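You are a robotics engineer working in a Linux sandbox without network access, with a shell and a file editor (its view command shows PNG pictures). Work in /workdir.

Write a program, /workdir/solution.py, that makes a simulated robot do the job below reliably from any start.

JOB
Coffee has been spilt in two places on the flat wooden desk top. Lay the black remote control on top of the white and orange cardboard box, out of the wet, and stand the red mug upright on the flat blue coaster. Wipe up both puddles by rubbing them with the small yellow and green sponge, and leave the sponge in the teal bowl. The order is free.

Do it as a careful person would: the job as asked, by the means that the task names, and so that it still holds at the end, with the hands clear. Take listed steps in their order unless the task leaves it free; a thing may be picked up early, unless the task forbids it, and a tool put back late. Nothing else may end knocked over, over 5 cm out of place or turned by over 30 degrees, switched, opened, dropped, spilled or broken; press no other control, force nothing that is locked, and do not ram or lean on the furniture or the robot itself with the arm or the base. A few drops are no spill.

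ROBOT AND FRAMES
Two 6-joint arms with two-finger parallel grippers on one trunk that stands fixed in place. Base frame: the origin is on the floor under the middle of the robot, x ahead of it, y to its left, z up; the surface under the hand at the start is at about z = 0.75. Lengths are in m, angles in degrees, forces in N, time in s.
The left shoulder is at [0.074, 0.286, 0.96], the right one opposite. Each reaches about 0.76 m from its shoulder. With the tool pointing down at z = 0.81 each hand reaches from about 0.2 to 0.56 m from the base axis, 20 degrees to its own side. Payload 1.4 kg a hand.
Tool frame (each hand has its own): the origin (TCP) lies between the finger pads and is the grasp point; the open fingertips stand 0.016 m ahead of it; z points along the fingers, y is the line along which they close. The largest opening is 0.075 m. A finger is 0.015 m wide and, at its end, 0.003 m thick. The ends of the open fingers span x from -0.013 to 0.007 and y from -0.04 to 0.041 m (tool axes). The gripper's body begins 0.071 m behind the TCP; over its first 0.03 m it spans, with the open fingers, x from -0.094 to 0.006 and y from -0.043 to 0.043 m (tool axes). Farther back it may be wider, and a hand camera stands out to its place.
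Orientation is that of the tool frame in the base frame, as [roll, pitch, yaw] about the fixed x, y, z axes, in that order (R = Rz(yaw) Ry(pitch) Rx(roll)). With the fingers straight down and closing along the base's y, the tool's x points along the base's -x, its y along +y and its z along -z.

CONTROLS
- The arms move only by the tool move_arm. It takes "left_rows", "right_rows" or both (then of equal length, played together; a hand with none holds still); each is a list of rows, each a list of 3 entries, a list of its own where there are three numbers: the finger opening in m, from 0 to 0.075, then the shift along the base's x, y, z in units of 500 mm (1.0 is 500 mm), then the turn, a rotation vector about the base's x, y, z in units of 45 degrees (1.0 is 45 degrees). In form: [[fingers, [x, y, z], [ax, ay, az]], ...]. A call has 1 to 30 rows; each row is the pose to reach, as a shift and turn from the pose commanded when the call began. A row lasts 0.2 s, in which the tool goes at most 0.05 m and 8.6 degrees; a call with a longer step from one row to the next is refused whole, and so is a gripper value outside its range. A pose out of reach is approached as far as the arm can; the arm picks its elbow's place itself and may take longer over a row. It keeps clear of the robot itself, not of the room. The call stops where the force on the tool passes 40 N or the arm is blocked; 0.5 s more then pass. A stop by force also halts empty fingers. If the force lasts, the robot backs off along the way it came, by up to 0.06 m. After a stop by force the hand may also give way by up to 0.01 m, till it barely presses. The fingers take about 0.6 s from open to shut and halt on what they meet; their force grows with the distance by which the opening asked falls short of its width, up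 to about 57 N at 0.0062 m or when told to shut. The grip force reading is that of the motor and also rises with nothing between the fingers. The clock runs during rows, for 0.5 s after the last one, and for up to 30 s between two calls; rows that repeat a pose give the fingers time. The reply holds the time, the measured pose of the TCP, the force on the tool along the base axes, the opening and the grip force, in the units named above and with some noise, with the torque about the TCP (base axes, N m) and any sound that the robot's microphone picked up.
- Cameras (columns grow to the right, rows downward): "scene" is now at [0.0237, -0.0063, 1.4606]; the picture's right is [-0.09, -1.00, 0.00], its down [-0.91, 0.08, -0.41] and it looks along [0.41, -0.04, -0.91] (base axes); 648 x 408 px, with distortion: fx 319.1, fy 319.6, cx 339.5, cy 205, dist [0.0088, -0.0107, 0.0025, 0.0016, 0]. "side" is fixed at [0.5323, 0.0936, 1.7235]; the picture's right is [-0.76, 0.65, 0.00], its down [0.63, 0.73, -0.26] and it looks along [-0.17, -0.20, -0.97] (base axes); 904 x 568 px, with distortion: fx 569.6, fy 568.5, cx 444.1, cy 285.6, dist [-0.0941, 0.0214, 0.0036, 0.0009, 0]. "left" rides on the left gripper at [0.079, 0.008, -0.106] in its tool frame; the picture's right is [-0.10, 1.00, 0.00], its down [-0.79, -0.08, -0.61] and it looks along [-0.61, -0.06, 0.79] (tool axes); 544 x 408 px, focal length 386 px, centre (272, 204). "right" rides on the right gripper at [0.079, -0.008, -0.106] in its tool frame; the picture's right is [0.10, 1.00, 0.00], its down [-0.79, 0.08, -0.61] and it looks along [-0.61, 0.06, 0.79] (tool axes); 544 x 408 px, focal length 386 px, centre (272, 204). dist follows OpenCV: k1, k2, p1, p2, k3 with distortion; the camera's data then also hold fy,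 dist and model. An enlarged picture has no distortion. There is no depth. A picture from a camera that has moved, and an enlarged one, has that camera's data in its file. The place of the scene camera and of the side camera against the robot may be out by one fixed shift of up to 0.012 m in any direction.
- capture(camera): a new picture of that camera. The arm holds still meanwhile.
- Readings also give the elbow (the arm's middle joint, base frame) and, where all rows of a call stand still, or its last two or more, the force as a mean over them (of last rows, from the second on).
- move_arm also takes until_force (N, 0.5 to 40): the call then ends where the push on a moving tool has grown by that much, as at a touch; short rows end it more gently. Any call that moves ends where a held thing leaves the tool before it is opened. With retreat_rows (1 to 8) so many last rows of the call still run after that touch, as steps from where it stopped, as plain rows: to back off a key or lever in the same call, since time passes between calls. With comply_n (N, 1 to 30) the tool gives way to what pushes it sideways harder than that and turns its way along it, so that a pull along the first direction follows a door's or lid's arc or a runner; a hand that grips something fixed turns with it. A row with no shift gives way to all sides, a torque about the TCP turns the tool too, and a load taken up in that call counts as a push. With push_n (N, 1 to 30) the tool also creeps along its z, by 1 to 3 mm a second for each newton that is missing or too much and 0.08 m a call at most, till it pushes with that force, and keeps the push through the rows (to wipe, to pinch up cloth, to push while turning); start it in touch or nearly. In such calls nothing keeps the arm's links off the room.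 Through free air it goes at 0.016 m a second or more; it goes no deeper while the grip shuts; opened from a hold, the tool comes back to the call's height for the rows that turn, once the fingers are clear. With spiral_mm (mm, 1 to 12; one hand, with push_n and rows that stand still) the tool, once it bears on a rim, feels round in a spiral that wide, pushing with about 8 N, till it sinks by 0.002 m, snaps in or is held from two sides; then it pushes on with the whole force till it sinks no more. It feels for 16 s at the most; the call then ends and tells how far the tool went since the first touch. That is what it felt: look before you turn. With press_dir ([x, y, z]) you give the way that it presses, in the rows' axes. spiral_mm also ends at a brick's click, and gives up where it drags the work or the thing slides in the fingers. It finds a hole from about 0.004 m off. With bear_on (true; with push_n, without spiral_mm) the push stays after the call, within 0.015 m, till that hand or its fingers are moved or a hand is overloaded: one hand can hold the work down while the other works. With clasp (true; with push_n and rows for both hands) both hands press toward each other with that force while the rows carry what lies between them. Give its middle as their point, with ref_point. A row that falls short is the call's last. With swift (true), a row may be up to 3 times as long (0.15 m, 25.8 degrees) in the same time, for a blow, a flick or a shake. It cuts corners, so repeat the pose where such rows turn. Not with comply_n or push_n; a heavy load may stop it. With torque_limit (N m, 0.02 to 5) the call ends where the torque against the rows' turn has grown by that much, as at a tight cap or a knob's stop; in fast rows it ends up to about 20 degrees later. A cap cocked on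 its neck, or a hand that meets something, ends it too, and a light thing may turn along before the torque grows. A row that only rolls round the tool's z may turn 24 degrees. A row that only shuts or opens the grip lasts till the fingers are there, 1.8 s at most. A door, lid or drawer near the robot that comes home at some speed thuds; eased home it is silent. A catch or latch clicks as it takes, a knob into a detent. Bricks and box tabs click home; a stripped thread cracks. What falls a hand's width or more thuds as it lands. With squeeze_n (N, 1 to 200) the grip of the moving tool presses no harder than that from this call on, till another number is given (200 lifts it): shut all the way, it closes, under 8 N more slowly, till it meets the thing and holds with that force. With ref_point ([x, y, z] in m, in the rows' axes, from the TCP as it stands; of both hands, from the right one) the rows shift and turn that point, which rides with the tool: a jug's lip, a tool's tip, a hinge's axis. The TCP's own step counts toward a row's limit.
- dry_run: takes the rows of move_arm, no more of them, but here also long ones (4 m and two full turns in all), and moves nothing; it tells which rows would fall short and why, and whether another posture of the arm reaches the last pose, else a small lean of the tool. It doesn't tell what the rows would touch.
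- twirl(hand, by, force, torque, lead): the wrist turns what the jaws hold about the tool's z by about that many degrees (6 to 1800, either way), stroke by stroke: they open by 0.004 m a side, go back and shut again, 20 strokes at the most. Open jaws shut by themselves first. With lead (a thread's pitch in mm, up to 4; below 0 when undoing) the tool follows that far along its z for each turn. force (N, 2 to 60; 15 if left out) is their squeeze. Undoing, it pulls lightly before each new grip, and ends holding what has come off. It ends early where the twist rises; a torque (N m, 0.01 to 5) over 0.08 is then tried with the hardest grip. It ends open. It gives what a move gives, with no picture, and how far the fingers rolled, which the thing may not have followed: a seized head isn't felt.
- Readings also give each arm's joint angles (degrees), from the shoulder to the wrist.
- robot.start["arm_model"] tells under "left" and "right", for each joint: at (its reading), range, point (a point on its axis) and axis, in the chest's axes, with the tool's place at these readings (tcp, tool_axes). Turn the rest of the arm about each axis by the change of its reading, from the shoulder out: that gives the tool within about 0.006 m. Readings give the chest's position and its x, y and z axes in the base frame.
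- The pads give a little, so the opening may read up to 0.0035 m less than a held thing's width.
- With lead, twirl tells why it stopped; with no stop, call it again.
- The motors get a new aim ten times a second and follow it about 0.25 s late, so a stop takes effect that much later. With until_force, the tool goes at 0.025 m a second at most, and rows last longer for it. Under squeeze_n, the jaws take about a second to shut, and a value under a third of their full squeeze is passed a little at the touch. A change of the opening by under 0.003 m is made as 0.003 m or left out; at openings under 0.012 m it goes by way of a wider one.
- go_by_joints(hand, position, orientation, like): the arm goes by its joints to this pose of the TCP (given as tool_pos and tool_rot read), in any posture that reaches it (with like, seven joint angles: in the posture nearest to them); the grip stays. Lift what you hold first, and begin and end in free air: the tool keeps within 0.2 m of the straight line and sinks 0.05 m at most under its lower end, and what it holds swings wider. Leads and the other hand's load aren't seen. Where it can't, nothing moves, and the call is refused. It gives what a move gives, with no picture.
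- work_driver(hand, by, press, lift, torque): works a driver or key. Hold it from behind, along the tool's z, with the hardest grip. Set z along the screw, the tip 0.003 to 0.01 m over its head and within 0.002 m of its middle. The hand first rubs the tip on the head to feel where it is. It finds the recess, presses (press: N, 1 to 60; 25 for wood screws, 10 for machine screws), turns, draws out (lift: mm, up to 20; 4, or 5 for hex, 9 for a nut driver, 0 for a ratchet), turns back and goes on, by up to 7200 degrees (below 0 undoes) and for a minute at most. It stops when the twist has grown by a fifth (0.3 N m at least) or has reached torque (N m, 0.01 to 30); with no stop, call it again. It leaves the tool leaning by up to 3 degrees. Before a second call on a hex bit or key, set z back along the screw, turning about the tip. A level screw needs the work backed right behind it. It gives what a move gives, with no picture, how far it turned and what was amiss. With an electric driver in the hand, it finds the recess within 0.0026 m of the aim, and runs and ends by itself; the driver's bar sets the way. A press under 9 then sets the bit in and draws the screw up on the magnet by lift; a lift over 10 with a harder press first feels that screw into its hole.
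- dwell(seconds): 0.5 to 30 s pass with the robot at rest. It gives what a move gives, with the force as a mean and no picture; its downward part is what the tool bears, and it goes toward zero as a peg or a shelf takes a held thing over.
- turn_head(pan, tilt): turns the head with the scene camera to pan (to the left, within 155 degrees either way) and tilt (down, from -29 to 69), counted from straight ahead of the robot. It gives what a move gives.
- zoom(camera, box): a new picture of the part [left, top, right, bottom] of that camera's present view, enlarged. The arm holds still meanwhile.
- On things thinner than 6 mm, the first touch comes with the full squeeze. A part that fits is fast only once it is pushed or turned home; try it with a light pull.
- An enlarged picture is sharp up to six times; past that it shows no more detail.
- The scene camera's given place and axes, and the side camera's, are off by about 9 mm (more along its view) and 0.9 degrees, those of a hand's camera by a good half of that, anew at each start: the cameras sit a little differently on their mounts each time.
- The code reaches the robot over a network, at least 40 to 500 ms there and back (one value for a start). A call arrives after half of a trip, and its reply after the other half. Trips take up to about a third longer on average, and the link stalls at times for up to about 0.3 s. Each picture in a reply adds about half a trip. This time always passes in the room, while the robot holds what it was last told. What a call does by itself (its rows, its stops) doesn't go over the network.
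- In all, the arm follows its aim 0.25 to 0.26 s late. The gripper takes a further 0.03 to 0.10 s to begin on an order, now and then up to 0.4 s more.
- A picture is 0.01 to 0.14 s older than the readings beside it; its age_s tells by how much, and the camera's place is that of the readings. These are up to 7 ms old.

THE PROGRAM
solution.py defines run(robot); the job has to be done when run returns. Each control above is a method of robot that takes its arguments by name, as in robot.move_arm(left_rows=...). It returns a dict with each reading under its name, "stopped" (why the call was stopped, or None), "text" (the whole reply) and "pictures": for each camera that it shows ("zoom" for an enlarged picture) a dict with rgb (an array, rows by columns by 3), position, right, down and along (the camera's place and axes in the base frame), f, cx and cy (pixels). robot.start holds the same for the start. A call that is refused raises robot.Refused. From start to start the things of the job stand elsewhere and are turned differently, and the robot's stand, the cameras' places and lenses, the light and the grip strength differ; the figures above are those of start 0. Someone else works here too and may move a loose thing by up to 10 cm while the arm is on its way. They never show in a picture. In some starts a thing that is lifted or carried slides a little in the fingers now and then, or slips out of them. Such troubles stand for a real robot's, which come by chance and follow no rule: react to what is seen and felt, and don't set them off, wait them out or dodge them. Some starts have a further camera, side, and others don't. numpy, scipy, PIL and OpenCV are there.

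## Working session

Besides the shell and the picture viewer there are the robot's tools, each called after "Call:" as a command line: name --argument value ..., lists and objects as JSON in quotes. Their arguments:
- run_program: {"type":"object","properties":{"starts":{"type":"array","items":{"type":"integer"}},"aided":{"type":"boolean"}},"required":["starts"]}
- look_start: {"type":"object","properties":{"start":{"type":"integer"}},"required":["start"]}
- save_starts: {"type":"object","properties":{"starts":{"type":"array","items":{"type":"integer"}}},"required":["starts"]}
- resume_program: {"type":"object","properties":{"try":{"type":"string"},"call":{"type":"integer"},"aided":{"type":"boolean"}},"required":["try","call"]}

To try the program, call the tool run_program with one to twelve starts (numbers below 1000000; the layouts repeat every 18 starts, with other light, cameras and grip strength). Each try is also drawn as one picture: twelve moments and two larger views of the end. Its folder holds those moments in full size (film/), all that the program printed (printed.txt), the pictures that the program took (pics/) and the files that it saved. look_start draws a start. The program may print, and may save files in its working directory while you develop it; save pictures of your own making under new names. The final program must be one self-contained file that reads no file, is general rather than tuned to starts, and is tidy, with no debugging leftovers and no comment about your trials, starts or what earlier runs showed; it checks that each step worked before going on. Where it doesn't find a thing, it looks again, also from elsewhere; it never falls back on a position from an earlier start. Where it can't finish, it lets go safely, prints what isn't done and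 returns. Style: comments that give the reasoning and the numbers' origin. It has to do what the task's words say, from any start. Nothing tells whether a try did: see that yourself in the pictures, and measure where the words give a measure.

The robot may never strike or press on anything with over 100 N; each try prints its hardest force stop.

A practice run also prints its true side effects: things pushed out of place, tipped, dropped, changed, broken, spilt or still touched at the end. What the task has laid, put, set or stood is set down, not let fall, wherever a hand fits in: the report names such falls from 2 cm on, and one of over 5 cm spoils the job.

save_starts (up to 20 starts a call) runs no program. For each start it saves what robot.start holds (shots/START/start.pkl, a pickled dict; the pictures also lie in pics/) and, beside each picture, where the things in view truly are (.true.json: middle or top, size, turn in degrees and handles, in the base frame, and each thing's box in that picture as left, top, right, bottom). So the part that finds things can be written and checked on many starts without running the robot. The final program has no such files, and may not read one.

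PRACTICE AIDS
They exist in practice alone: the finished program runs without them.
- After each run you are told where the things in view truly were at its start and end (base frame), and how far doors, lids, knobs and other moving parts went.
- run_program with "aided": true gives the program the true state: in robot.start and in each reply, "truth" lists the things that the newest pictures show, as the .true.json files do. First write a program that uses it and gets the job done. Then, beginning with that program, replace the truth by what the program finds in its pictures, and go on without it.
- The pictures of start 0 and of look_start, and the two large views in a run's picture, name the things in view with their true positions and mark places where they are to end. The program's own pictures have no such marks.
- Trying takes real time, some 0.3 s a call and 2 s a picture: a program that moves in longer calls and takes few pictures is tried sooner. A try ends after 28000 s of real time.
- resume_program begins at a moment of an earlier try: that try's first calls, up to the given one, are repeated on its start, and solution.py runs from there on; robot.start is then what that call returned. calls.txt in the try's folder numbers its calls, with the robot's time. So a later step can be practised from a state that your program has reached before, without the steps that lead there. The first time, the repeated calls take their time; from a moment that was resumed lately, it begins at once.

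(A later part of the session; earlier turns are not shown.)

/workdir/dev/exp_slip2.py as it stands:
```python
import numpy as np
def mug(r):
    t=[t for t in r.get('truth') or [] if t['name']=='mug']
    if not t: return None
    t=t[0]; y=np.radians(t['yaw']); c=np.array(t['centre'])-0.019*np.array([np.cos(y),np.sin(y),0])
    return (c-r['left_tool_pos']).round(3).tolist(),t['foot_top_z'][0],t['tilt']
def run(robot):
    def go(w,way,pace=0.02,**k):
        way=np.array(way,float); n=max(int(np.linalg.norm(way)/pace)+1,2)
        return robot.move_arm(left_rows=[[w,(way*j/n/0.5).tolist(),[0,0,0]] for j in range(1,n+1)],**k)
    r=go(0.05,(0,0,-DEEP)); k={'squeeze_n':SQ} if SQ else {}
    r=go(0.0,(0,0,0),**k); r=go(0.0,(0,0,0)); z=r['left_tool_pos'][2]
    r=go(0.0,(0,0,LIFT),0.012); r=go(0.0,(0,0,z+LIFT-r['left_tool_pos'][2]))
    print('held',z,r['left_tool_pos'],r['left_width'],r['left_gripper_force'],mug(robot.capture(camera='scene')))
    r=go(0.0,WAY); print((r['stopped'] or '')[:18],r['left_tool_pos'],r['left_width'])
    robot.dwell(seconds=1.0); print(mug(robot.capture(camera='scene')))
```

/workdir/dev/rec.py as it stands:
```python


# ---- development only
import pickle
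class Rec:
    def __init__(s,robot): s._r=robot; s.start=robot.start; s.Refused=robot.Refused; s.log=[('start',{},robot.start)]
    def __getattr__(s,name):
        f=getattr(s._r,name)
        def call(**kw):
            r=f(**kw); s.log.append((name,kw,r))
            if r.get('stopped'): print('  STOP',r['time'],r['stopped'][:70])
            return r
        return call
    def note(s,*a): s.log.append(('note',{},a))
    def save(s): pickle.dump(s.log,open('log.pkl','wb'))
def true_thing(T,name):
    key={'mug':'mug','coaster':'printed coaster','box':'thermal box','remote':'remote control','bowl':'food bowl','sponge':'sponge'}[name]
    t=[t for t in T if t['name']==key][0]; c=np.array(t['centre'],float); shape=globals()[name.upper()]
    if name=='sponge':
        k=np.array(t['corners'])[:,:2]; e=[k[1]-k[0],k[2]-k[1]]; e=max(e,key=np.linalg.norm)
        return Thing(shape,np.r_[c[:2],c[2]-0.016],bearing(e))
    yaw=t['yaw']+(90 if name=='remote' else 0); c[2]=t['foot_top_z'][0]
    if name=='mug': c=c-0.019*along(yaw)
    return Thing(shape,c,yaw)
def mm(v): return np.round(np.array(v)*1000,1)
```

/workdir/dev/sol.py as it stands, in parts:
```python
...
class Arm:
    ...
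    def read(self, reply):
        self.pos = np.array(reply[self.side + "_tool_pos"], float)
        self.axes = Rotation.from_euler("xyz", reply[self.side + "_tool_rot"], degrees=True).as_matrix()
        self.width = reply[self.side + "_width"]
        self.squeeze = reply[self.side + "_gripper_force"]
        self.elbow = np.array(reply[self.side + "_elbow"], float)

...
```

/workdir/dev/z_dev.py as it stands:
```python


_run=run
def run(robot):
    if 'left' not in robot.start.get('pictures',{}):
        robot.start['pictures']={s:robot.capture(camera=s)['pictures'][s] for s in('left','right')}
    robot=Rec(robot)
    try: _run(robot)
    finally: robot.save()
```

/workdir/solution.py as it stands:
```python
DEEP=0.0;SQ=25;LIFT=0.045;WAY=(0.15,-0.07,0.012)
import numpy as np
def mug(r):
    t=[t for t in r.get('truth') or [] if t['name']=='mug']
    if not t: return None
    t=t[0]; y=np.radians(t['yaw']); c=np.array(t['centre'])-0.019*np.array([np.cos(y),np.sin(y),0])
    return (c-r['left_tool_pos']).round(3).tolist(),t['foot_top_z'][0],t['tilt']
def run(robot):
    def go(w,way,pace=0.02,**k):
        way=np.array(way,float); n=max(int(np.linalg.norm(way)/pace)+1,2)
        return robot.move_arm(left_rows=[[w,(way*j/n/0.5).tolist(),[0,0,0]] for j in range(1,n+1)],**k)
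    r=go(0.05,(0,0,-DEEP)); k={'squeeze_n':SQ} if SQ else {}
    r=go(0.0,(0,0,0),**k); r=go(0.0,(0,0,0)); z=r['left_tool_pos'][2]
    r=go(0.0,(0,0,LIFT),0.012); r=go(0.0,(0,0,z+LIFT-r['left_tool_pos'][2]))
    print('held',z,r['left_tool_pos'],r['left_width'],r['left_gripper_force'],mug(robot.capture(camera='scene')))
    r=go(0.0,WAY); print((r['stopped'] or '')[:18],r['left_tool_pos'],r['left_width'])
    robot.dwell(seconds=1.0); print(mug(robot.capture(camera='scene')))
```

Call:
resume_program --try "029_start605" --call 22 --aided true

```text
start 605: the program crashed; ended at 34 s after 6 calls; force stops 0; side effects: red mug is still touched; sponge was laid on the spill, not wiped over it; picture: runs/040_start605/film.png
truly, at the start (base frame, m): remote control middle [0.579, 0.008, 0.76], turned -87.0 degrees; thermal box middle [0.38, 0.239, 0.783], turned -153.0 degrees; mug middle [0.399, 0.079, 0.8], turned 156.0 degrees; printed coaster middle [0.567, 0.172, 0.76], turned 160.0 degrees; sponge middle [0.282, -0.16, 0.766]; food bowl middle [0.386, -0.316, 0.771], turned -4.0 degrees; black keyboard mute key middle [0.4, 0.372, 0.774], slid to -0.0 (shut 0.0, open 0.004); black keyboard number pad enter key middle [0.419, 0.372, 0.774], slid to -0.0 (shut 0.0, open 0.004); black keyboard calc key middle [0.438, 0.373, 0.774], slid to -0.0 (shut 0.0, open 0.004); black keyboard number pad dot key middle [0.4, 0.391, 0.774], slid to -0.0 (shut 0.0, open 0.004); black keyboard number pad three key middle [0.419, 0.391, 0.774], slid to -0.0 (shut 0.0, open 0.004); black keyboard plus key middle [0.457, 0.373, 0.774], slid to -0.0 (shut 0.0, open 0.004); remote control dimmer key middle [0.574, -0.001, 0.771], slid to -0.0 (shut 0.0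, open 0.002); black keyboard number pad six key middle [0.438, 0.392, 0.774], slid to -0.0 (shut 0.0, open 0.004); black keyboard number pad zero key middle [0.399, 0.41, 0.774], slid to -0.0 (shut 0.0, open 0.004); black keyboard number pad minus key middle [0.476, 0.374, 0.774], slid to -0.0 (shut 0.0, open 0.004)
truly, at the end (base frame, m): remote control middle [0.579, 0.008, 0.76], turned -87.0 degrees; thermal box middle [0.38, 0.239, 0.783], turned -153.0 degrees; mug middle [0.385, 0.093, 0.839], turned 157.0 degrees; printed coaster middle [0.567, 0.172, 0.76], turned 160.0 degrees; sponge middle [0.282, -0.16, 0.766]; food bowl middle [0.386, -0.316, 0.771], turned -4.0 degrees; remote control dimmer key middle [0.574, -0.001, 0.771], slid to -0.0 (shut 0.0, open 0.002); remote control brighter key middle [0.598, 0.018, 0.771], slid to -0.0 (shut 0.0, open 0.002); black keyboard mute key middle [0.4, 0.372, 0.774], slid to -0.0 (shut 0.0, open 0.004); black keyboard number pad enter key middle [0.419, 0.372, 0.774], slid to -0.0 (shut 0.0, open 0.004); remote control input key middle [0.624, 0.001, 0.771], slid to -0.0 (shut 0.0, open 0.002); black keyboard calc key middle [0.438, 0.373, 0.774], slid to -0.0 (shut 0.0, open 0.004); black keyboard plus key middle [0.457, 0.373, 0.774], slid to -0.0 (shut 0.0, open 0.004); black keyboard number pad minus key middle [0.476, 0.374, 0.774], slid to -0.0 (shut 0.0, open 0.004); black keyboard number pad dot key middle [0.4, 0.391, 0.774], slid to -0.0 (shut 0.0, open 0.004); black keyboard number pad three key middle [0.419, 0.391, 0.774], slid to -0.0 (shut 0.0, open 0.004)
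truly, parts that move: black keyboard mute key slides from 0 (shut) to 4 (open) mm: -0 at the start, -0 to -0 on the way, -0 at the end; black keyboard number pad enter key slides from 0 (shut) to 4 (open) mm: -0 at the start, -0 to -0 on the way, -0 at the end; black keyboard calc key slides from 0 (shut) to 4 (open) mm: -0 at the start, -0 to -0 on the way, -0 at the end; black keyboard number pad dot key slides from 0 (shut) to 4 (open) mm: -0 at the start, -0 to -0 on the way, -0 at the end; black keyboard number pad three key slides from 0 (shut) to 4 (open) mm: -0 at the start, -0 to -0 on the way, -0 at the end; black keyboard plus key slides from 0 (shut) to 4 (open) mm: -0 at the start, -0 to -0 on the way, -0 at the end; remote control dimmer key slides from 0 (shut) to 2 (open) mm: -0 at the start, -0 to -0 on the way, -0 at the end; black keyboard number pad six key slides from 0 (shut) to 4 (open) mm: -0 at the start, -0 to -0 on the way, -0 at the end
Traceback (most recent call last):
  File "solution.py", line 15, in run
    print('held',z,r['left_tool_pos'],r['left_width'],r['left_gripper_force'],mug(robot.capture(camera='scene')))
                                                                              ~~~^^^^^^^^^^^^^^^^^^^^^^^^^^^^^^^
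  File "solution.py", line 7, in mug
    return (c-r['left_tool_pos']).round(3).tolist(),t['foot_top_z'][0],t['tilt']
              ~^^^^^^^^^^^^^^^^^
KeyError: 'left_tool_pos'
```

```bash
cd /workdir; sed -i "s/^def mug(r):/def mug(r,at):/; s/c-r\['left_tool_pos'\]/c-at['left_tool_pos']/; s/mug(robot.capture(camera='scene'))/mug(robot.capture(camera='scene'),r)/" dev/exp_slip2.py; (echo "DEEP=0.009;SQ=0;LIFT=0.045;WAY=(0.15,-0.07,0.012)"; cat dev/exp_slip2.py) > solution.py
```

```text
(no output)
```

Call:
resume_program --try "029_start605" --call 22 --aided true

```text
start 605: the program ran to its end; ended at 36 s after 9 calls; force stops 0; side effects: red mug is still touched; sponge was laid on the spill, not wiped over it; picture: runs/041_start605/film.png
truly, at the start (base frame, m): remote control middle [0.579, 0.008, 0.76], turned -87.0 degrees; thermal box middle [0.38, 0.239, 0.783], turned -153.0 degrees; mug middle [0.399, 0.079, 0.8], turned 156.0 degrees; printed coaster middle [0.567, 0.172, 0.76], turned 160.0 degrees; sponge middle [0.282, -0.16, 0.766]; food bowl middle [0.386, -0.316, 0.771], turned -4.0 degrees; black keyboard mute key middle [0.4, 0.372, 0.774], slid to -0.0 (shut 0.0, open 0.004); black keyboard number pad enter key middle [0.419, 0.372, 0.774], slid to -0.0 (shut 0.0, open 0.004); black keyboard calc key middle [0.438, 0.373, 0.774], slid to -0.0 (shut 0.0, open 0.004); black keyboard number pad dot key middle [0.4, 0.391, 0.774], slid to -0.0 (shut 0.0, open 0.004); black keyboard number pad three key middle [0.419, 0.391, 0.774], slid to -0.0 (shut 0.0, open 0.004); black keyboard plus key middle [0.457, 0.373, 0.774], slid to -0.0 (shut 0.0, open 0.004); remote control dimmer key middle [0.574, -0.001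, 0.771], slid to -0.0 (shut 0.0, open 0.002); black keyboard number pad six key middle [0.438, 0.392, 0.774], slid to -0.0 (shut 0.0, open 0.004); black keyboard number pad zero key middle [0.399, 0.41, 0.774], slid to -0.0 (shut 0.0, open 0.004); black keyboard number pad minus key middle [0.476, 0.374, 0.774], slid to -0.0 (shut 0.0, open 0.004)
truly, at the end (base frame, m): remote control middle [0.579, 0.008, 0.76], turned -87.0 degrees; thermal box middle [0.38, 0.239, 0.783], turned -153.0 degrees; mug middle [0.533, 0.018, 0.853], turned 152.0 degrees; printed coaster middle [0.567, 0.172, 0.76], turned 160.0 degrees; sponge middle [0.282, -0.16, 0.766]; food bowl middle [0.386, -0.316, 0.771], turned -4.0 degrees; remote control dimmer key middle [0.574, -0.001, 0.771], slid to -0.0 (shut 0.0, open 0.002); remote control brighter key middle [0.598, 0.018, 0.771], slid to -0.0 (shut 0.0, open 0.002); remote control input key middle [0.624, 0.001, 0.771], slid to -0.0 (shut 0.0, open 0.002); leather wallet middle [0.613, -0.087, 0.757]; lower boom arm middle [0.6, -0.406, 1.029], turned to -0.0 degrees (shut -25.0, open 20.0); studio speaker middle [0.838, -0.155, 0.93], turned -115.0 degrees; black keyboard rec key middle [0.495, 0.374, 0.774], slid to -0.0 (shut 0.0, open 0.004); black keyboard number pad minus key middle [0.476, 0.374, 0.774], slid to -0.0 (shut 0.0, open 0.004); black keyboard plus key middle [0.457, 0.373, 0.774], slid to -0.0 (shut 0.0, open 0.004); black keyboard calc key middle [0.438, 0.373, 0.774], slid to -0.0 (shut 0.0, open 0.004)
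truly, parts that move: black keyboard mute key slides from 0 (shut) to 4 (open) mm: -0 at the start, -0 to -0 on the way, -0 at the end; black keyboard number pad enter key slides from 0 (shut) to 4 (open) mm: -0 at the start, -0 to -0 on the way, -0 at the end; black keyboard calc key slides from 0 (shut) to 4 (open) mm: -0 at the start, -0 to -0 on the way, -0 at the end; black keyboard number pad dot key slides from 0 (shut) to 4 (open) mm: -0 at the start, -0 to -0 on the way, -0 at the end; black keyboard number pad three key slides from 0 (shut) to 4 (open) mm: -0 at the start, -0 to -0 on the way, -0 at the end; black keyboard plus key slides from 0 (shut) to 4 (open) mm: -0 at the start, -0 to -0 on the way, -0 at the end; remote control dimmer key slides from 0 (shut) to 2 (open) mm: -0 at the start, -0 to -0 on the way, -0 at the end; black keyboard number pad six key slides from 0 (shut) to 4 (open) mm: -0 at the start, -0 to -0 on the way, -0 at the end
held 0.8345 [0.3911, 0.1127, 0.8779] 0.0089 54.6 ([0.011, -0.03, -0.039], 0.787, 8)
 [0.5401, 0.0393, 0.8924] 0.0089
([0.01, -0.03, -0.039], 0.801, 7)
```

```bash
cd /workdir; (echo "DEEP=0.0;SQ=25;LIFT=0.045;WAY=(0.15,-0.07,0.012)"; cat dev/exp_slip2.py) > solution.py
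```

```text
(no output)
```

Call:
resume_program --try "029_start605" --call 22 --aided true

```text
start 605: the program ran to its end; ended at 38 s after 9 calls; force stops 0; side effects: red mug is still touched; sponge was laid on the spill, not wiped over it; picture: runs/042_start605/film.png
truly, at the start (base frame, m): remote control middle [0.579, 0.008, 0.76], turned -87.0 degrees; thermal box middle [0.38, 0.239, 0.783], turned -153.0 degrees; mug middle [0.399, 0.079, 0.8], turned 156.0 degrees; printed coaster middle [0.567, 0.172, 0.76], turned 160.0 degrees; sponge middle [0.282, -0.16, 0.766]; food bowl middle [0.386, -0.316, 0.771], turned -4.0 degrees; black keyboard mute key middle [0.4, 0.372, 0.774], slid to -0.0 (shut 0.0, open 0.004); black keyboard number pad enter key middle [0.419, 0.372, 0.774], slid to -0.0 (shut 0.0, open 0.004); black keyboard calc key middle [0.438, 0.373, 0.774], slid to -0.0 (shut 0.0, open 0.004); black keyboard number pad dot key middle [0.4, 0.391, 0.774], slid to -0.0 (shut 0.0, open 0.004); black keyboard number pad three key middle [0.419, 0.391, 0.774], slid to -0.0 (shut 0.0, open 0.004); black keyboard plus key middle [0.457, 0.373, 0.774], slid to -0.0 (shut 0.0, open 0.004); remote control dimmer key middle [0.574, -0.001, 0.771], slid to -0.0 (shut 0.0, open 0.002); black keyboard number pad six key middle [0.438, 0.392, 0.774], slid to -0.0 (shut 0.0, open 0.004); black keyboard number pad zero key middle [0.399, 0.41, 0.774], slid to -0.0 (shut 0.0, open 0.004); black keyboard number pad minus key middle [0.476, 0.374, 0.774], slid to -0.0 (shut 0.0, open 0.004)
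truly, at the end (base frame, m): remote control middle [0.579, 0.008, 0.76], turned -87.0 degrees; thermal box middle [0.38, 0.239, 0.783], turned -153.0 degrees; mug middle [0.538, 0.016, 0.851], turned 161.0 degrees; printed coaster middle [0.567, 0.172, 0.76], turned 160.0 degrees; sponge middle [0.282, -0.16, 0.766]; food bowl middle [0.386, -0.316, 0.771], turned -4.0 degrees; remote control dimmer key middle [0.574, -0.001, 0.771], slid to -0.0 (shut 0.0, open 0.002); remote control brighter key middle [0.598, 0.018, 0.771], slid to -0.0 (shut 0.0, open 0.002); remote control input key middle [0.624, 0.001, 0.771], slid to -0.0 (shut 0.0, open 0.002); leather wallet middle [0.613, -0.087, 0.757]; studio speaker middle [0.838, -0.155, 0.93], turned -115.0 degrees; lower boom arm middle [0.6, -0.406, 1.029], turned to -0.0 degrees (shut -25.0, open 20.0); black keyboard rec key middle [0.495, 0.374, 0.774], slid to -0.0 (shut 0.0, open 0.004); black keyboard number pad minus key middle [0.476, 0.374, 0.774], slid to -0.0 (shut 0.0, open 0.004); black keyboard plus key middle [0.457, 0.373, 0.774], slid to -0.0 (shut 0.0, open 0.004); black keyboard calc key middle [0.438, 0.373, 0.774], slid to -0.0 (shut 0.0, open 0.004)
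truly, parts that move: black keyboard mute key slides from 0 (shut) to 4 (open) mm: -0 at the start, -0 to -0 on the way, -0 at the end; black keyboard number pad enter key slides from 0 (shut) to 4 (open) mm: -0 at the start, -0 to -0 on the way, -0 at the end; black keyboard calc key slides from 0 (shut) to 4 (open) mm: -0 at the start, -0 to -0 on the way, -0 at the end; black keyboard number pad dot key slides from 0 (shut) to 4 (open) mm: -0 at the start, -0 to -0 on the way, -0 at the end; black keyboard number pad three key slides from 0 (shut) to 4 (open) mm: -0 at the start, -0 to -0 on the way, -0 at the end; black keyboard plus key slides from 0 (shut) to 4 (open) mm: -0 at the start, -0 to -0 on the way, -0 at the end; remote control dimmer key slides from 0 (shut) to 2 (open) mm: -0 at the start, -0 to -0 on the way, -0 at the end; black keyboard number pad six key slides from 0 (shut) to 4 (open) mm: -0 at the start, -0 to -0 on the way, -0 at the end
held 0.8411 [0.3914, 0.1138, 0.8833] 0.007 32.9 ([0.017, -0.026, -0.047], 0.782, 8)
 [0.5397, 0.0395, 0.8987] 0.007
([0.016, -0.03, -0.048], 0.797, 8)
```

```bash
cd /workdir; python3 - <<'E'
s=open('dev/exp_slip2.py').read()
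s=s.replace("""    r=go(0.0,WAY); print(""","""    for k in range(16):
        r=go(0.0,np.array(WAY)*(-1)**k)
        if r['stopped']: break
    print(k,""")
open('dev/exp_slip2.py','w').write(s)
E
(echo "DEEP=0.009;SQ=0;LIFT=0.05;WAY=(0.05,-0.12,0.0)"; cat dev/exp_slip2.py) > solution.py
```

```text
(no output)
```

Call:
resume_program --try "029_start605" --call 22 --aided true

```text
start 605: the program ran to its end; ended at 65 s after 24 calls; force stops 0; side effects: red mug is still touched; sponge was laid on the spill, not wiped over it; picture: runs/043_start605/film.png
truly, at the start (base frame, m): remote control middle [0.579, 0.008, 0.76], turned -87.0 degrees; thermal box middle [0.38, 0.239, 0.783], turned -153.0 degrees; mug middle [0.399, 0.079, 0.8], turned 156.0 degrees; printed coaster middle [0.567, 0.172, 0.76], turned 160.0 degrees; sponge middle [0.282, -0.16, 0.766]; food bowl middle [0.386, -0.316, 0.771], turned -4.0 degrees; black keyboard mute key middle [0.4, 0.372, 0.774], slid to -0.0 (shut 0.0, open 0.004); black keyboard number pad enter key middle [0.419, 0.372, 0.774], slid to -0.0 (shut 0.0, open 0.004); black keyboard calc key middle [0.438, 0.373, 0.774], slid to -0.0 (shut 0.0, open 0.004); black keyboard number pad dot key middle [0.4, 0.391, 0.774], slid to -0.0 (shut 0.0, open 0.004); black keyboard number pad three key middle [0.419, 0.391, 0.774], slid to -0.0 (shut 0.0, open 0.004); black keyboard plus key middle [0.457, 0.373, 0.774], slid to -0.0 (shut 0.0, open 0.004); remote control dimmer key middle [0.574, -0.001, 0.771], slid to -0.0 (shut 0.0, open 0.002); black keyboard number pad six key middle [0.438, 0.392, 0.774], slid to -0.0 (shut 0.0, open 0.004); black keyboard number pad zero key middle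 [0.399, 0.41, 0.774], slid to -0.0 (shut 0.0, open 0.004); black keyboard number pad minus key middle [0.476, 0.374, 0.774], slid to -0.0 (shut 0.0, open 0.004)
truly, at the end (base frame, m): remote control middle [0.579, 0.008, 0.76], turned -87.0 degrees; thermal box middle [0.38, 0.239, 0.783], turned -153.0 degrees; mug middle [0.395, 0.09, 0.844], turned 159.0 degrees; printed coaster middle [0.567, 0.172, 0.76], turned 160.0 degrees; sponge middle [0.282, -0.16, 0.766]; food bowl middle [0.386, -0.316, 0.771], turned -4.0 degrees; remote control dimmer key middle [0.574, -0.001, 0.771], slid to -0.0 (shut 0.0, open 0.002); remote control brighter key middle [0.598, 0.018, 0.771], slid to -0.0 (shut 0.0, open 0.002); remote control input key middle [0.624, 0.001, 0.771], slid to -0.0 (shut 0.0, open 0.002); black keyboard mute key middle [0.4, 0.372, 0.774], slid to -0.0 (shut 0.0, open 0.004); black keyboard number pad enter key middle [0.419, 0.372, 0.774], slid to -0.0 (shut 0.0, open 0.004); black keyboard calc key middle [0.438, 0.373, 0.774], slid to -0.0 (shut 0.0, open 0.004); black keyboard plus key middle [0.457, 0.373, 0.774], slid to -0.0 (shut 0.0, open 0.004); black keyboard number pad minus key middle [0.476, 0.374, 0.774], slid to -0.0 (shut 0.0, open 0.004); black keyboard number pad dot key middle [0.4, 0.391, 0.774], slid to -0.0 (shut 0.0, open 0.004); black keyboard number pad three key middle [0.419, 0.391, 0.774], slid to -0.0 (shut 0.0, open 0.004)
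truly, parts that move: black keyboard mute key slides from 0 (shut) to 4 (open) mm: -0 at the start, -0 to -0 on the way, -0 at the end; black keyboard number pad enter key slides from 0 (shut) to 4 (open) mm: -0 at the start, -0 to -0 on the way, -0 at the end; black keyboard calc key slides from 0 (shut) to 4 (open) mm: -0 at the start, -0 to -0 on the way, -0 at the end; black keyboard number pad dot key slides from 0 (shut) to 4 (open) mm: -0 at the start, -0 to -0 on the way, -0 at the end; black keyboard number pad three key slides from 0 (shut) to 4 (open) mm: -0 at the start, -0 to -0 on the way, -0 at the end; black keyboard plus key slides from 0 (shut) to 4 (open) mm: -0 at the start, -0 to -0 on the way, -0 at the end; remote control dimmer key slides from 0 (shut) to 2 (open) mm: -0 at the start, -0 to -0 on the way, -0 at the end; black keyboard number pad six key slides from 0 (shut) to 4 (open) mm: -0 at the start, -0 to -0 on the way, -0 at the end
held 0.8345 [0.3917, 0.1117, 0.8832] 0.0089 54.6 ([0.01, -0.03, -0.038], 0.792, 8)
15  [0.3933, 0.1101, 0.8863] 0.007
([0.019, -0.027, -0.042], 0.782, 15)
```

```bash
cd /workdir; (echo "DEEP=0.0;SQ=0;LIFT=0.05;WAY=(0.05,-0.12,0.0)"; cat dev/exp_slip2.py) > solution.py
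```

```text
(no output)
```

Call:
resume_program --try "029_start605" --call 22 --aided true

```text
start 605: the program ran to its end; ended at 65 s after 24 calls; force stops 0; side effects: red mug is still touched; sponge was laid on the spill, not wiped over it; picture: runs/044_start605/film.png
truly, at the start (base frame, m): remote control middle [0.579, 0.008, 0.76], turned -87.0 degrees; thermal box middle [0.38, 0.239, 0.783], turned -153.0 degrees; mug middle [0.399, 0.079, 0.8], turned 156.0 degrees; printed coaster middle [0.567, 0.172, 0.76], turned 160.0 degrees; sponge middle [0.282, -0.16, 0.766]; food bowl middle [0.386, -0.316, 0.771], turned -4.0 degrees; black keyboard mute key middle [0.4, 0.372, 0.774], slid to -0.0 (shut 0.0, open 0.004); black keyboard number pad enter key middle [0.419, 0.372, 0.774], slid to -0.0 (shut 0.0, open 0.004); black keyboard calc key middle [0.438, 0.373, 0.774], slid to -0.0 (shut 0.0, open 0.004); black keyboard number pad dot key middle [0.4, 0.391, 0.774], slid to -0.0 (shut 0.0, open 0.004); black keyboard number pad three key middle [0.419, 0.391, 0.774], slid to -0.0 (shut 0.0, open 0.004); black keyboard plus key middle [0.457, 0.373, 0.774], slid to -0.0 (shut 0.0, open 0.004); remote control dimmer key middle [0.574, -0.001, 0.771], slid to -0.0 (shut 0.0, open 0.002); black keyboard number pad six key middle [0.438, 0.392, 0.774], slid to -0.0 (shut 0.0, open 0.004); black keyboard number pad zero key middle [0.399, 0.41, 0.774], slid to -0.0 (shut 0.0, open 0.004); black keyboard number pad minus key middle [0.476, 0.374, 0.774], slid to -0.0 (shut 0.0, open 0.004)
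truly, at the end (base frame, m): remote control middle [0.579, 0.008, 0.76], turned -87.0 degrees; thermal box middle [0.38, 0.239, 0.783], turned -153.0 degrees; mug middle [0.39, 0.089, 0.846], turned 159.0 degrees; printed coaster middle [0.567, 0.172, 0.76], turned 160.0 degrees; sponge middle [0.282, -0.16, 0.766]; food bowl middle [0.386, -0.316, 0.771], turned -4.0 degrees; remote control dimmer key middle [0.574, -0.001, 0.771], slid to -0.0 (shut 0.0, open 0.002); remote control brighter key middle [0.598, 0.018, 0.771], slid to -0.0 (shut 0.0, open 0.002); remote control input key middle [0.624, 0.001, 0.771], slid to -0.0 (shut 0.0, open 0.002); black keyboard mute key middle [0.4, 0.372, 0.774], slid to -0.0 (shut 0.0, open 0.004); black keyboard number pad enter key middle [0.419, 0.372, 0.774], slid to -0.0 (shut 0.0, open 0.004); black keyboard calc key middle [0.438, 0.373, 0.774], slid to -0.0 (shut 0.0, open 0.004); black keyboard plus key middle [0.457, 0.373, 0.774], slid to -0.0 (shut 0.0, open 0.004); black keyboard number pad minus key middle [0.476, 0.374, 0.774], slid to -0.0 (shut 0.0, open 0.004); black keyboard number pad dot key middle [0.4, 0.391, 0.774], slid to -0.0 (shut 0.0, open 0.004); black keyboard number pad three key middle [0.419, 0.391, 0.774], slid to -0.0 (shut 0.0, open 0.004)
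truly, parts that move: black keyboard mute key slides from 0 (shut) to 4 (open) mm: -0 at the start, -0 to -0 on the way, -0 at the end; black keyboard number pad enter key slides from 0 (shut) to 4 (open) mm: -0 at the start, -0 to -0 on the way, -0 at the end; black keyboard calc key slides from 0 (shut) to 4 (open) mm: -0 at the start, -0 to -0 on the way, -0 at the end; black keyboard number pad dot key slides from 0 (shut) to 4 (open) mm: -0 at the start, -0 to -0 on the way, -0 at the end; black keyboard number pad three key slides from 0 (shut) to 4 (open) mm: -0 at the start, -0 to -0 on the way, -0 at the end; black keyboard plus key slides from 0 (shut) to 4 (open) mm: -0 at the start, -0 to -0 on the way, -0 at the end; remote control dimmer key slides from 0 (shut) to 2 (open) mm: -0 at the start, -0 to -0 on the way, -0 at the end; black keyboard number pad six key slides from 0 (shut) to 4 (open) mm: -0 at the start, -0 to -0 on the way, -0 at the end
held 0.8414 [0.3919, 0.1132, 0.8904] 0.0081 54.0 ([0.009, -0.028, -0.044], 0.792, 6)
15  [0.3934, 0.1099, 0.8933] 0.007
([0.014, -0.028, -0.046], 0.794, 7)
```

```bash
cd /workdir; cat > dev/exp_slip3.py <<'E'
import numpy as np
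def mug(r,at):
    t=[t for t in r.get('truth') or [] if t['name']=='mug']
    if not t: return None
    t=t[0]; y=np.radians(t['yaw']); c=np.array(t['centre'])-0.019*np.array([np.cos(y),np.sin(y),0])
    return (c-at['left_tool_pos']).round(3).tolist(),t['foot_top_z'][0],t['tilt']
def run(robot):
    def go(w,way,pace=0.02,**k):
        way=np.array(way,float); n=max(int(np.linalg.norm(way)/pace)+1,2)
        return robot.move_arm(left_rows=[[w,(way*j/n/0.5).tolist(),[0,0,0]] for j in range(1,n+1)],**k)
    r=go(0.0,(0,0,DZ),**({'squeeze_n':SQ} if SQ else {}))
    print('held',r['left_tool_pos'],r['left_width'],r['left_gripper_force'],mug(robot.capture(camera='scene'),r))
    r=go(0.0,WAY,PACE); print((r['stopped'] or '')[:18],r['left_tool_pos'],r['left_width'])
    robot.dwell(seconds=1.0); print(mug(robot.capture(camera='scene'),r))
E
(echo "SQ=22;DZ=0.004;PACE=0.02;WAY=(0.10,-0.13,0.005)"; cat dev/exp_slip3.py) > solution.py
```

```text
(no output)
```

Call:
resume_program --try "029_start605" --call 26 --aided true

```text
start 605: the program ran to its end; ended at 35 s after 5 calls; force stops 0; side effects: red mug tipped; sponge was laid on the spill, not wiped over it; picture: runs/045_start605/film.png
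truly, at the start (base frame, m): remote control middle [0.579, 0.008, 0.76], turned -87.0 degrees; thermal box middle [0.38, 0.239, 0.783], turned -153.0 degrees; mug middle [0.399, 0.079, 0.8], turned 156.0 degrees; printed coaster middle [0.567, 0.172, 0.76], turned 160.0 degrees; sponge middle [0.282, -0.16, 0.766]; food bowl middle [0.386, -0.316, 0.771], turned -4.0 degrees; black keyboard mute key middle [0.4, 0.372, 0.774], slid to -0.0 (shut 0.0, open 0.004); black keyboard number pad enter key middle [0.419, 0.372, 0.774], slid to -0.0 (shut 0.0, open 0.004); black keyboard calc key middle [0.438, 0.373, 0.774], slid to -0.0 (shut 0.0, open 0.004); black keyboard number pad dot key middle [0.4, 0.391, 0.774], slid to -0.0 (shut 0.0, open 0.004); black keyboard number pad three key middle [0.419, 0.391, 0.774], slid to -0.0 (shut 0.0, open 0.004); black keyboard plus key middle [0.457, 0.373, 0.774], slid to -0.0 (shut 0.0, open 0.004); remote control dimmer key middle [0.574, -0.001, 0.771], slid to -0.0 (shut 0.0, open 0.002); black keyboard number pad six key middle [0.438, 0.392, 0.774], slid to -0.0 (shut 0.0, open 0.004); black keyboard number pad zero key middle [0.399, 0.41, 0.774], slid to -0.0 (shut 0.0, open 0.004); black keyboard number pad minus key middle [0.476, 0.374, 0.774], slid to -0.0 (shut 0.0, open 0.004)
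truly, at the end (base frame, m): remote control middle [0.579, 0.008, 0.76], turned -87.0 degrees; thermal box middle [0.38, 0.239, 0.783], turned -153.0 degrees; mug middle [0.396, 0.069, 0.783], turned -112.0 degrees; printed coaster middle [0.567, 0.172, 0.76], turned 160.0 degrees; sponge middle [0.282, -0.16, 0.766]; food bowl middle [0.386, -0.316, 0.771], turned -4.0 degrees; remote control dimmer key middle [0.575, -0.001, 0.771], slid to -0.0 (shut 0.0, open 0.002); remote control brighter key middle [0.598, 0.018, 0.771], slid to -0.0 (shut 0.0, open 0.002); remote control input key middle [0.624, 0.001, 0.771], slid to -0.0 (shut 0.0, open 0.002); remote control power key middle [0.646, 0.021, 0.771], slid to -0.0 (shut 0.0, open 0.002); leather wallet middle [0.613, -0.087, 0.757]; lower boom arm middle [0.6, -0.406, 1.029], turned to -0.0 degrees (shut -25.0, open 20.0); upper boom arm middle [0.598, -0.118, 1.251], turned to -0.0 degrees (shut -20.0, open 45.0); studio speaker middle [0.838, -0.155, 0.93], turned -115.0 degrees; speaker stand middle [0.829, -0.151, 0.766], turned -115.0 degrees; knotted sock middle [0.513, -0.427, 0.696]
truly, parts that move: black keyboard mute key slides from 0 (shut) to 4 (open) mm: -0 at the start, -0 to -0 on the way, -0 at the end; black keyboard number pad enter key slides from 0 (shut) to 4 (open) mm: -0 at the start, -0 to -0 on the way, -0 at the end; black keyboard calc key slides from 0 (shut) to 4 (open) mm: -0 at the start, -0 to -0 on the way, -0 at the end; black keyboard number pad dot key slides from 0 (shut) to 4 (open) mm: -0 at the start, -0 to -0 on the way, -0 at the end; black keyboard number pad three key slides from 0 (shut) to 4 (open) mm: -0 at the start, -0 to -0 on the way, -0 at the end; black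 keyboard plus key slides from 0 (shut) to 4 (open) mm: -0 at the start, -0 to -0 on the way, -0 at the end; remote control dimmer key slides from 0 (shut) to 2 (open) mm: -0 at the start, -0 to -0 on the way, -0 at the end; black keyboard number pad six key slides from 0 (shut) to 4 (open) mm: -0 at the start, -0 to -0 on the way, -0 at the end
held [0.4009, 0.1049, 0.8888] 0.0085 23.1 ([0.01, -0.03, -0.044], 0.794, 3)
stopped in row 8 ( [0.4948, -0.0061, 0.9155] 0.0
([-0.092, 0.093, -0.132], 0.72, 89)
```

```bash
cd /workdir; (echo "SQ=0;DZ=0.004;PACE=0.02;WAY=(0.10,-0.13,0.005)"; cat dev/exp_slip3.py) > solution.py
```

```text
(no output)
```

Call:
resume_program --try "029_start605" --call 26 --aided true

```text
start 605: the program ran to its end; ended at 35 s after 5 calls; force stops 0; side effects: red mug tipped; sponge was laid on the spill, not wiped over it; picture: runs/046_start605/film.png
truly, at the start (base frame, m): remote control middle [0.579, 0.008, 0.76], turned -87.0 degrees; thermal box middle [0.38, 0.239, 0.783], turned -153.0 degrees; mug middle [0.399, 0.079, 0.8], turned 156.0 degrees; printed coaster middle [0.567, 0.172, 0.76], turned 160.0 degrees; sponge middle [0.282, -0.16, 0.766]; food bowl middle [0.386, -0.316, 0.771], turned -4.0 degrees; black keyboard mute key middle [0.4, 0.372, 0.774], slid to -0.0 (shut 0.0, open 0.004); black keyboard number pad enter key middle [0.419, 0.372, 0.774], slid to -0.0 (shut 0.0, open 0.004); black keyboard calc key middle [0.438, 0.373, 0.774], slid to -0.0 (shut 0.0, open 0.004); black keyboard number pad dot key middle [0.4, 0.391, 0.774], slid to -0.0 (shut 0.0, open 0.004); black keyboard number pad three key middle [0.419, 0.391, 0.774], slid to -0.0 (shut 0.0, open 0.004);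 black keyboard plus key middle [0.457, 0.373, 0.774], slid to -0.0 (shut 0.0, open 0.004); remote control dimmer key middle [0.574, -0.001, 0.771], slid to -0.0 (shut 0.0, open 0.002); black keyboard number pad six key middle [0.438, 0.392, 0.774], slid to -0.0 (shut 0.0, open 0.004); black keyboard number pad zero key middle [0.399, 0.41, 0.774], slid to -0.0 (shut 0.0, open 0.004); black keyboard number pad minus key middle [0.476, 0.374, 0.774], slid to -0.0 (shut 0.0, open 0.004)
truly, at the end (base frame, m): remote control middle [0.58, 0.008, 0.76], turned -87.0 degrees; thermal box middle [0.38, 0.239, 0.783], turned -153.0 degrees; mug middle [0.418, 0.076, 0.784], turned -130.0 degrees; printed coaster middle [0.567, 0.172, 0.76], turned 160.0 degrees; sponge middle [0.282, -0.16, 0.766]; food bowl middle [0.386, -0.316, 0.771], turned -4.0 degrees; remote control dimmer key middle [0.575, -0.001, 0.771], slid to -0.0 (shut 0.0, open 0.002); remote control brighter key middle [0.599, 0.018, 0.771], slid to -0.0 (shut 0.0, open 0.002); remote control input key middle [0.625, 0.001, 0.771], slid to -0.0 (shut 0.0, open 0.002); remote control power key middle [0.647, 0.02, 0.771], slid to -0.0 (shut 0.0, open 0.002); leather wallet middle [0.613, -0.087, 0.757]; lower boom arm middle [0.6, -0.406, 1.029], turned to -0.0 degrees (shut -25.0, open 20.0); upper boom arm middle [0.598, -0.118, 1.251], turned to -0.0 degrees (shut -20.0, open 45.0); studio speaker middle [0.838, -0.155, 0.93], turned -115.0 degrees; speaker stand middle [0.829, -0.151, 0.766], turned -115.0 degrees; knotted sock middle [0.513, -0.427, 0.696]
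truly, parts that move: black keyboard mute key slides from 0 (shut) to 4 (open) mm: -0 at the start, -0 to -0 on the way, -0 at the end; black keyboard number pad enter key slides from 0 (shut) to 4 (open) mm: -0 at the start, -0 to -0 on the way, -0 at the end; black keyboard calc key slides from 0 (shut) to 4 (open) mm: -0 at the start, -0 to -0 on the way, -0 at the end; black keyboard number pad dot key slides from 0 (shut) to 4 (open) mm: -0 at the start, -0 to -0 on the way, -0 at the end; black keyboard number pad three key slides from 0 (shut) to 4 (open) mm: -0 at the start, -0 to -0 on the way, -0 at the end; black keyboard plus key slides from 0 (shut) to 4 (open) mm: -0 at the start, -0 to -0 on the way, -0 at the end; remote control dimmer key slides from 0 (shut) to 2 (open) mm: -0 at the start, -0 to -0 on the way, -0 at the end; black keyboard number pad six key slides from 0 (shut) to 4 (open) mm: -0 at the start, -0 to -0 on the way, -0 at the end
held [0.4012, 0.1048, 0.8887] 0.0081 53.6 ([0.011, -0.03, -0.044], 0.794, 3)
stopped in row 8 ( [0.4949, -0.0068, 0.9145] 0.0
([-0.065, 0.097, -0.13], 0.722, 89)
```

```bash
cd /workdir; cp dev/final_v19.py solution.py; ls; ls dev | head -100; cat dev/build.sh; cat dev/mk.sh; wc -l src/*
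```

```text
__pycache__
a.png
dev
pics
runs
shots
solution.py
src
src_fallen
src_v13
src_v14
src_v15
src_v16
src_v17
src_v18
src_v19
start0
a.png
b.png
build.sh
chg.py
colstat.py
common.py
dist.py
edit.py
expA.py
exp_slip.py
exp_slip2.py
exp_slip3.py
final_v19.py
fingerfit.py
hand.pkl
hf.py
kin.py
mic.py
mk.sh
pp.py
probe_body.py
probe_head.py
rec.py
replay.py
rg.py
show.py
sk.py
skew.py
sl.py
slips.py
sol.py
solution_dev_old.py
sv.py
sv2.py
t1.py
t10.py
t10_old.py
t11.py
t12.py
t13.py
t14.py
t15.py
t16.py
t17.py
t18.py
t19.py
t2.py
t20.py
t21.py
t22.py
t23.py
t24.py
t25.py
t26.py
t27.py
t28.py
t29.py
t3.py
t30.py
t31.py
t32.py
t33.py
t34.py
t4.py
t40.py
t41.py
t42.py
t43.py
t44.py
t45.py
t46.py
t5.py
t50.py
t51.py
t52.py
t53.py
t6.py
t60.pkl
t60.py
t7.py
t8.py
t9.py
tl.py
wb.py
wet.py
wet2.py
wet3.py
z_dev.py
z_topple.py
#!/bin/bash
cd /workdir; cat src/[a-y]_*.py > dev/sol.py
#!/bin/bash
cd /workdir; bash dev/build.sh; cat dev/sol.py dev/rec.py dev/z_dev.py > solution.py; python3 -m py_compile solution.py; date
   51 src/a_head.py
  425 src/b_vision.py
  353 src/c_arm.py
  168 src/d_desk.py
  199 src/e_plan.py
  362 src/f_job.py
 1558 total
```

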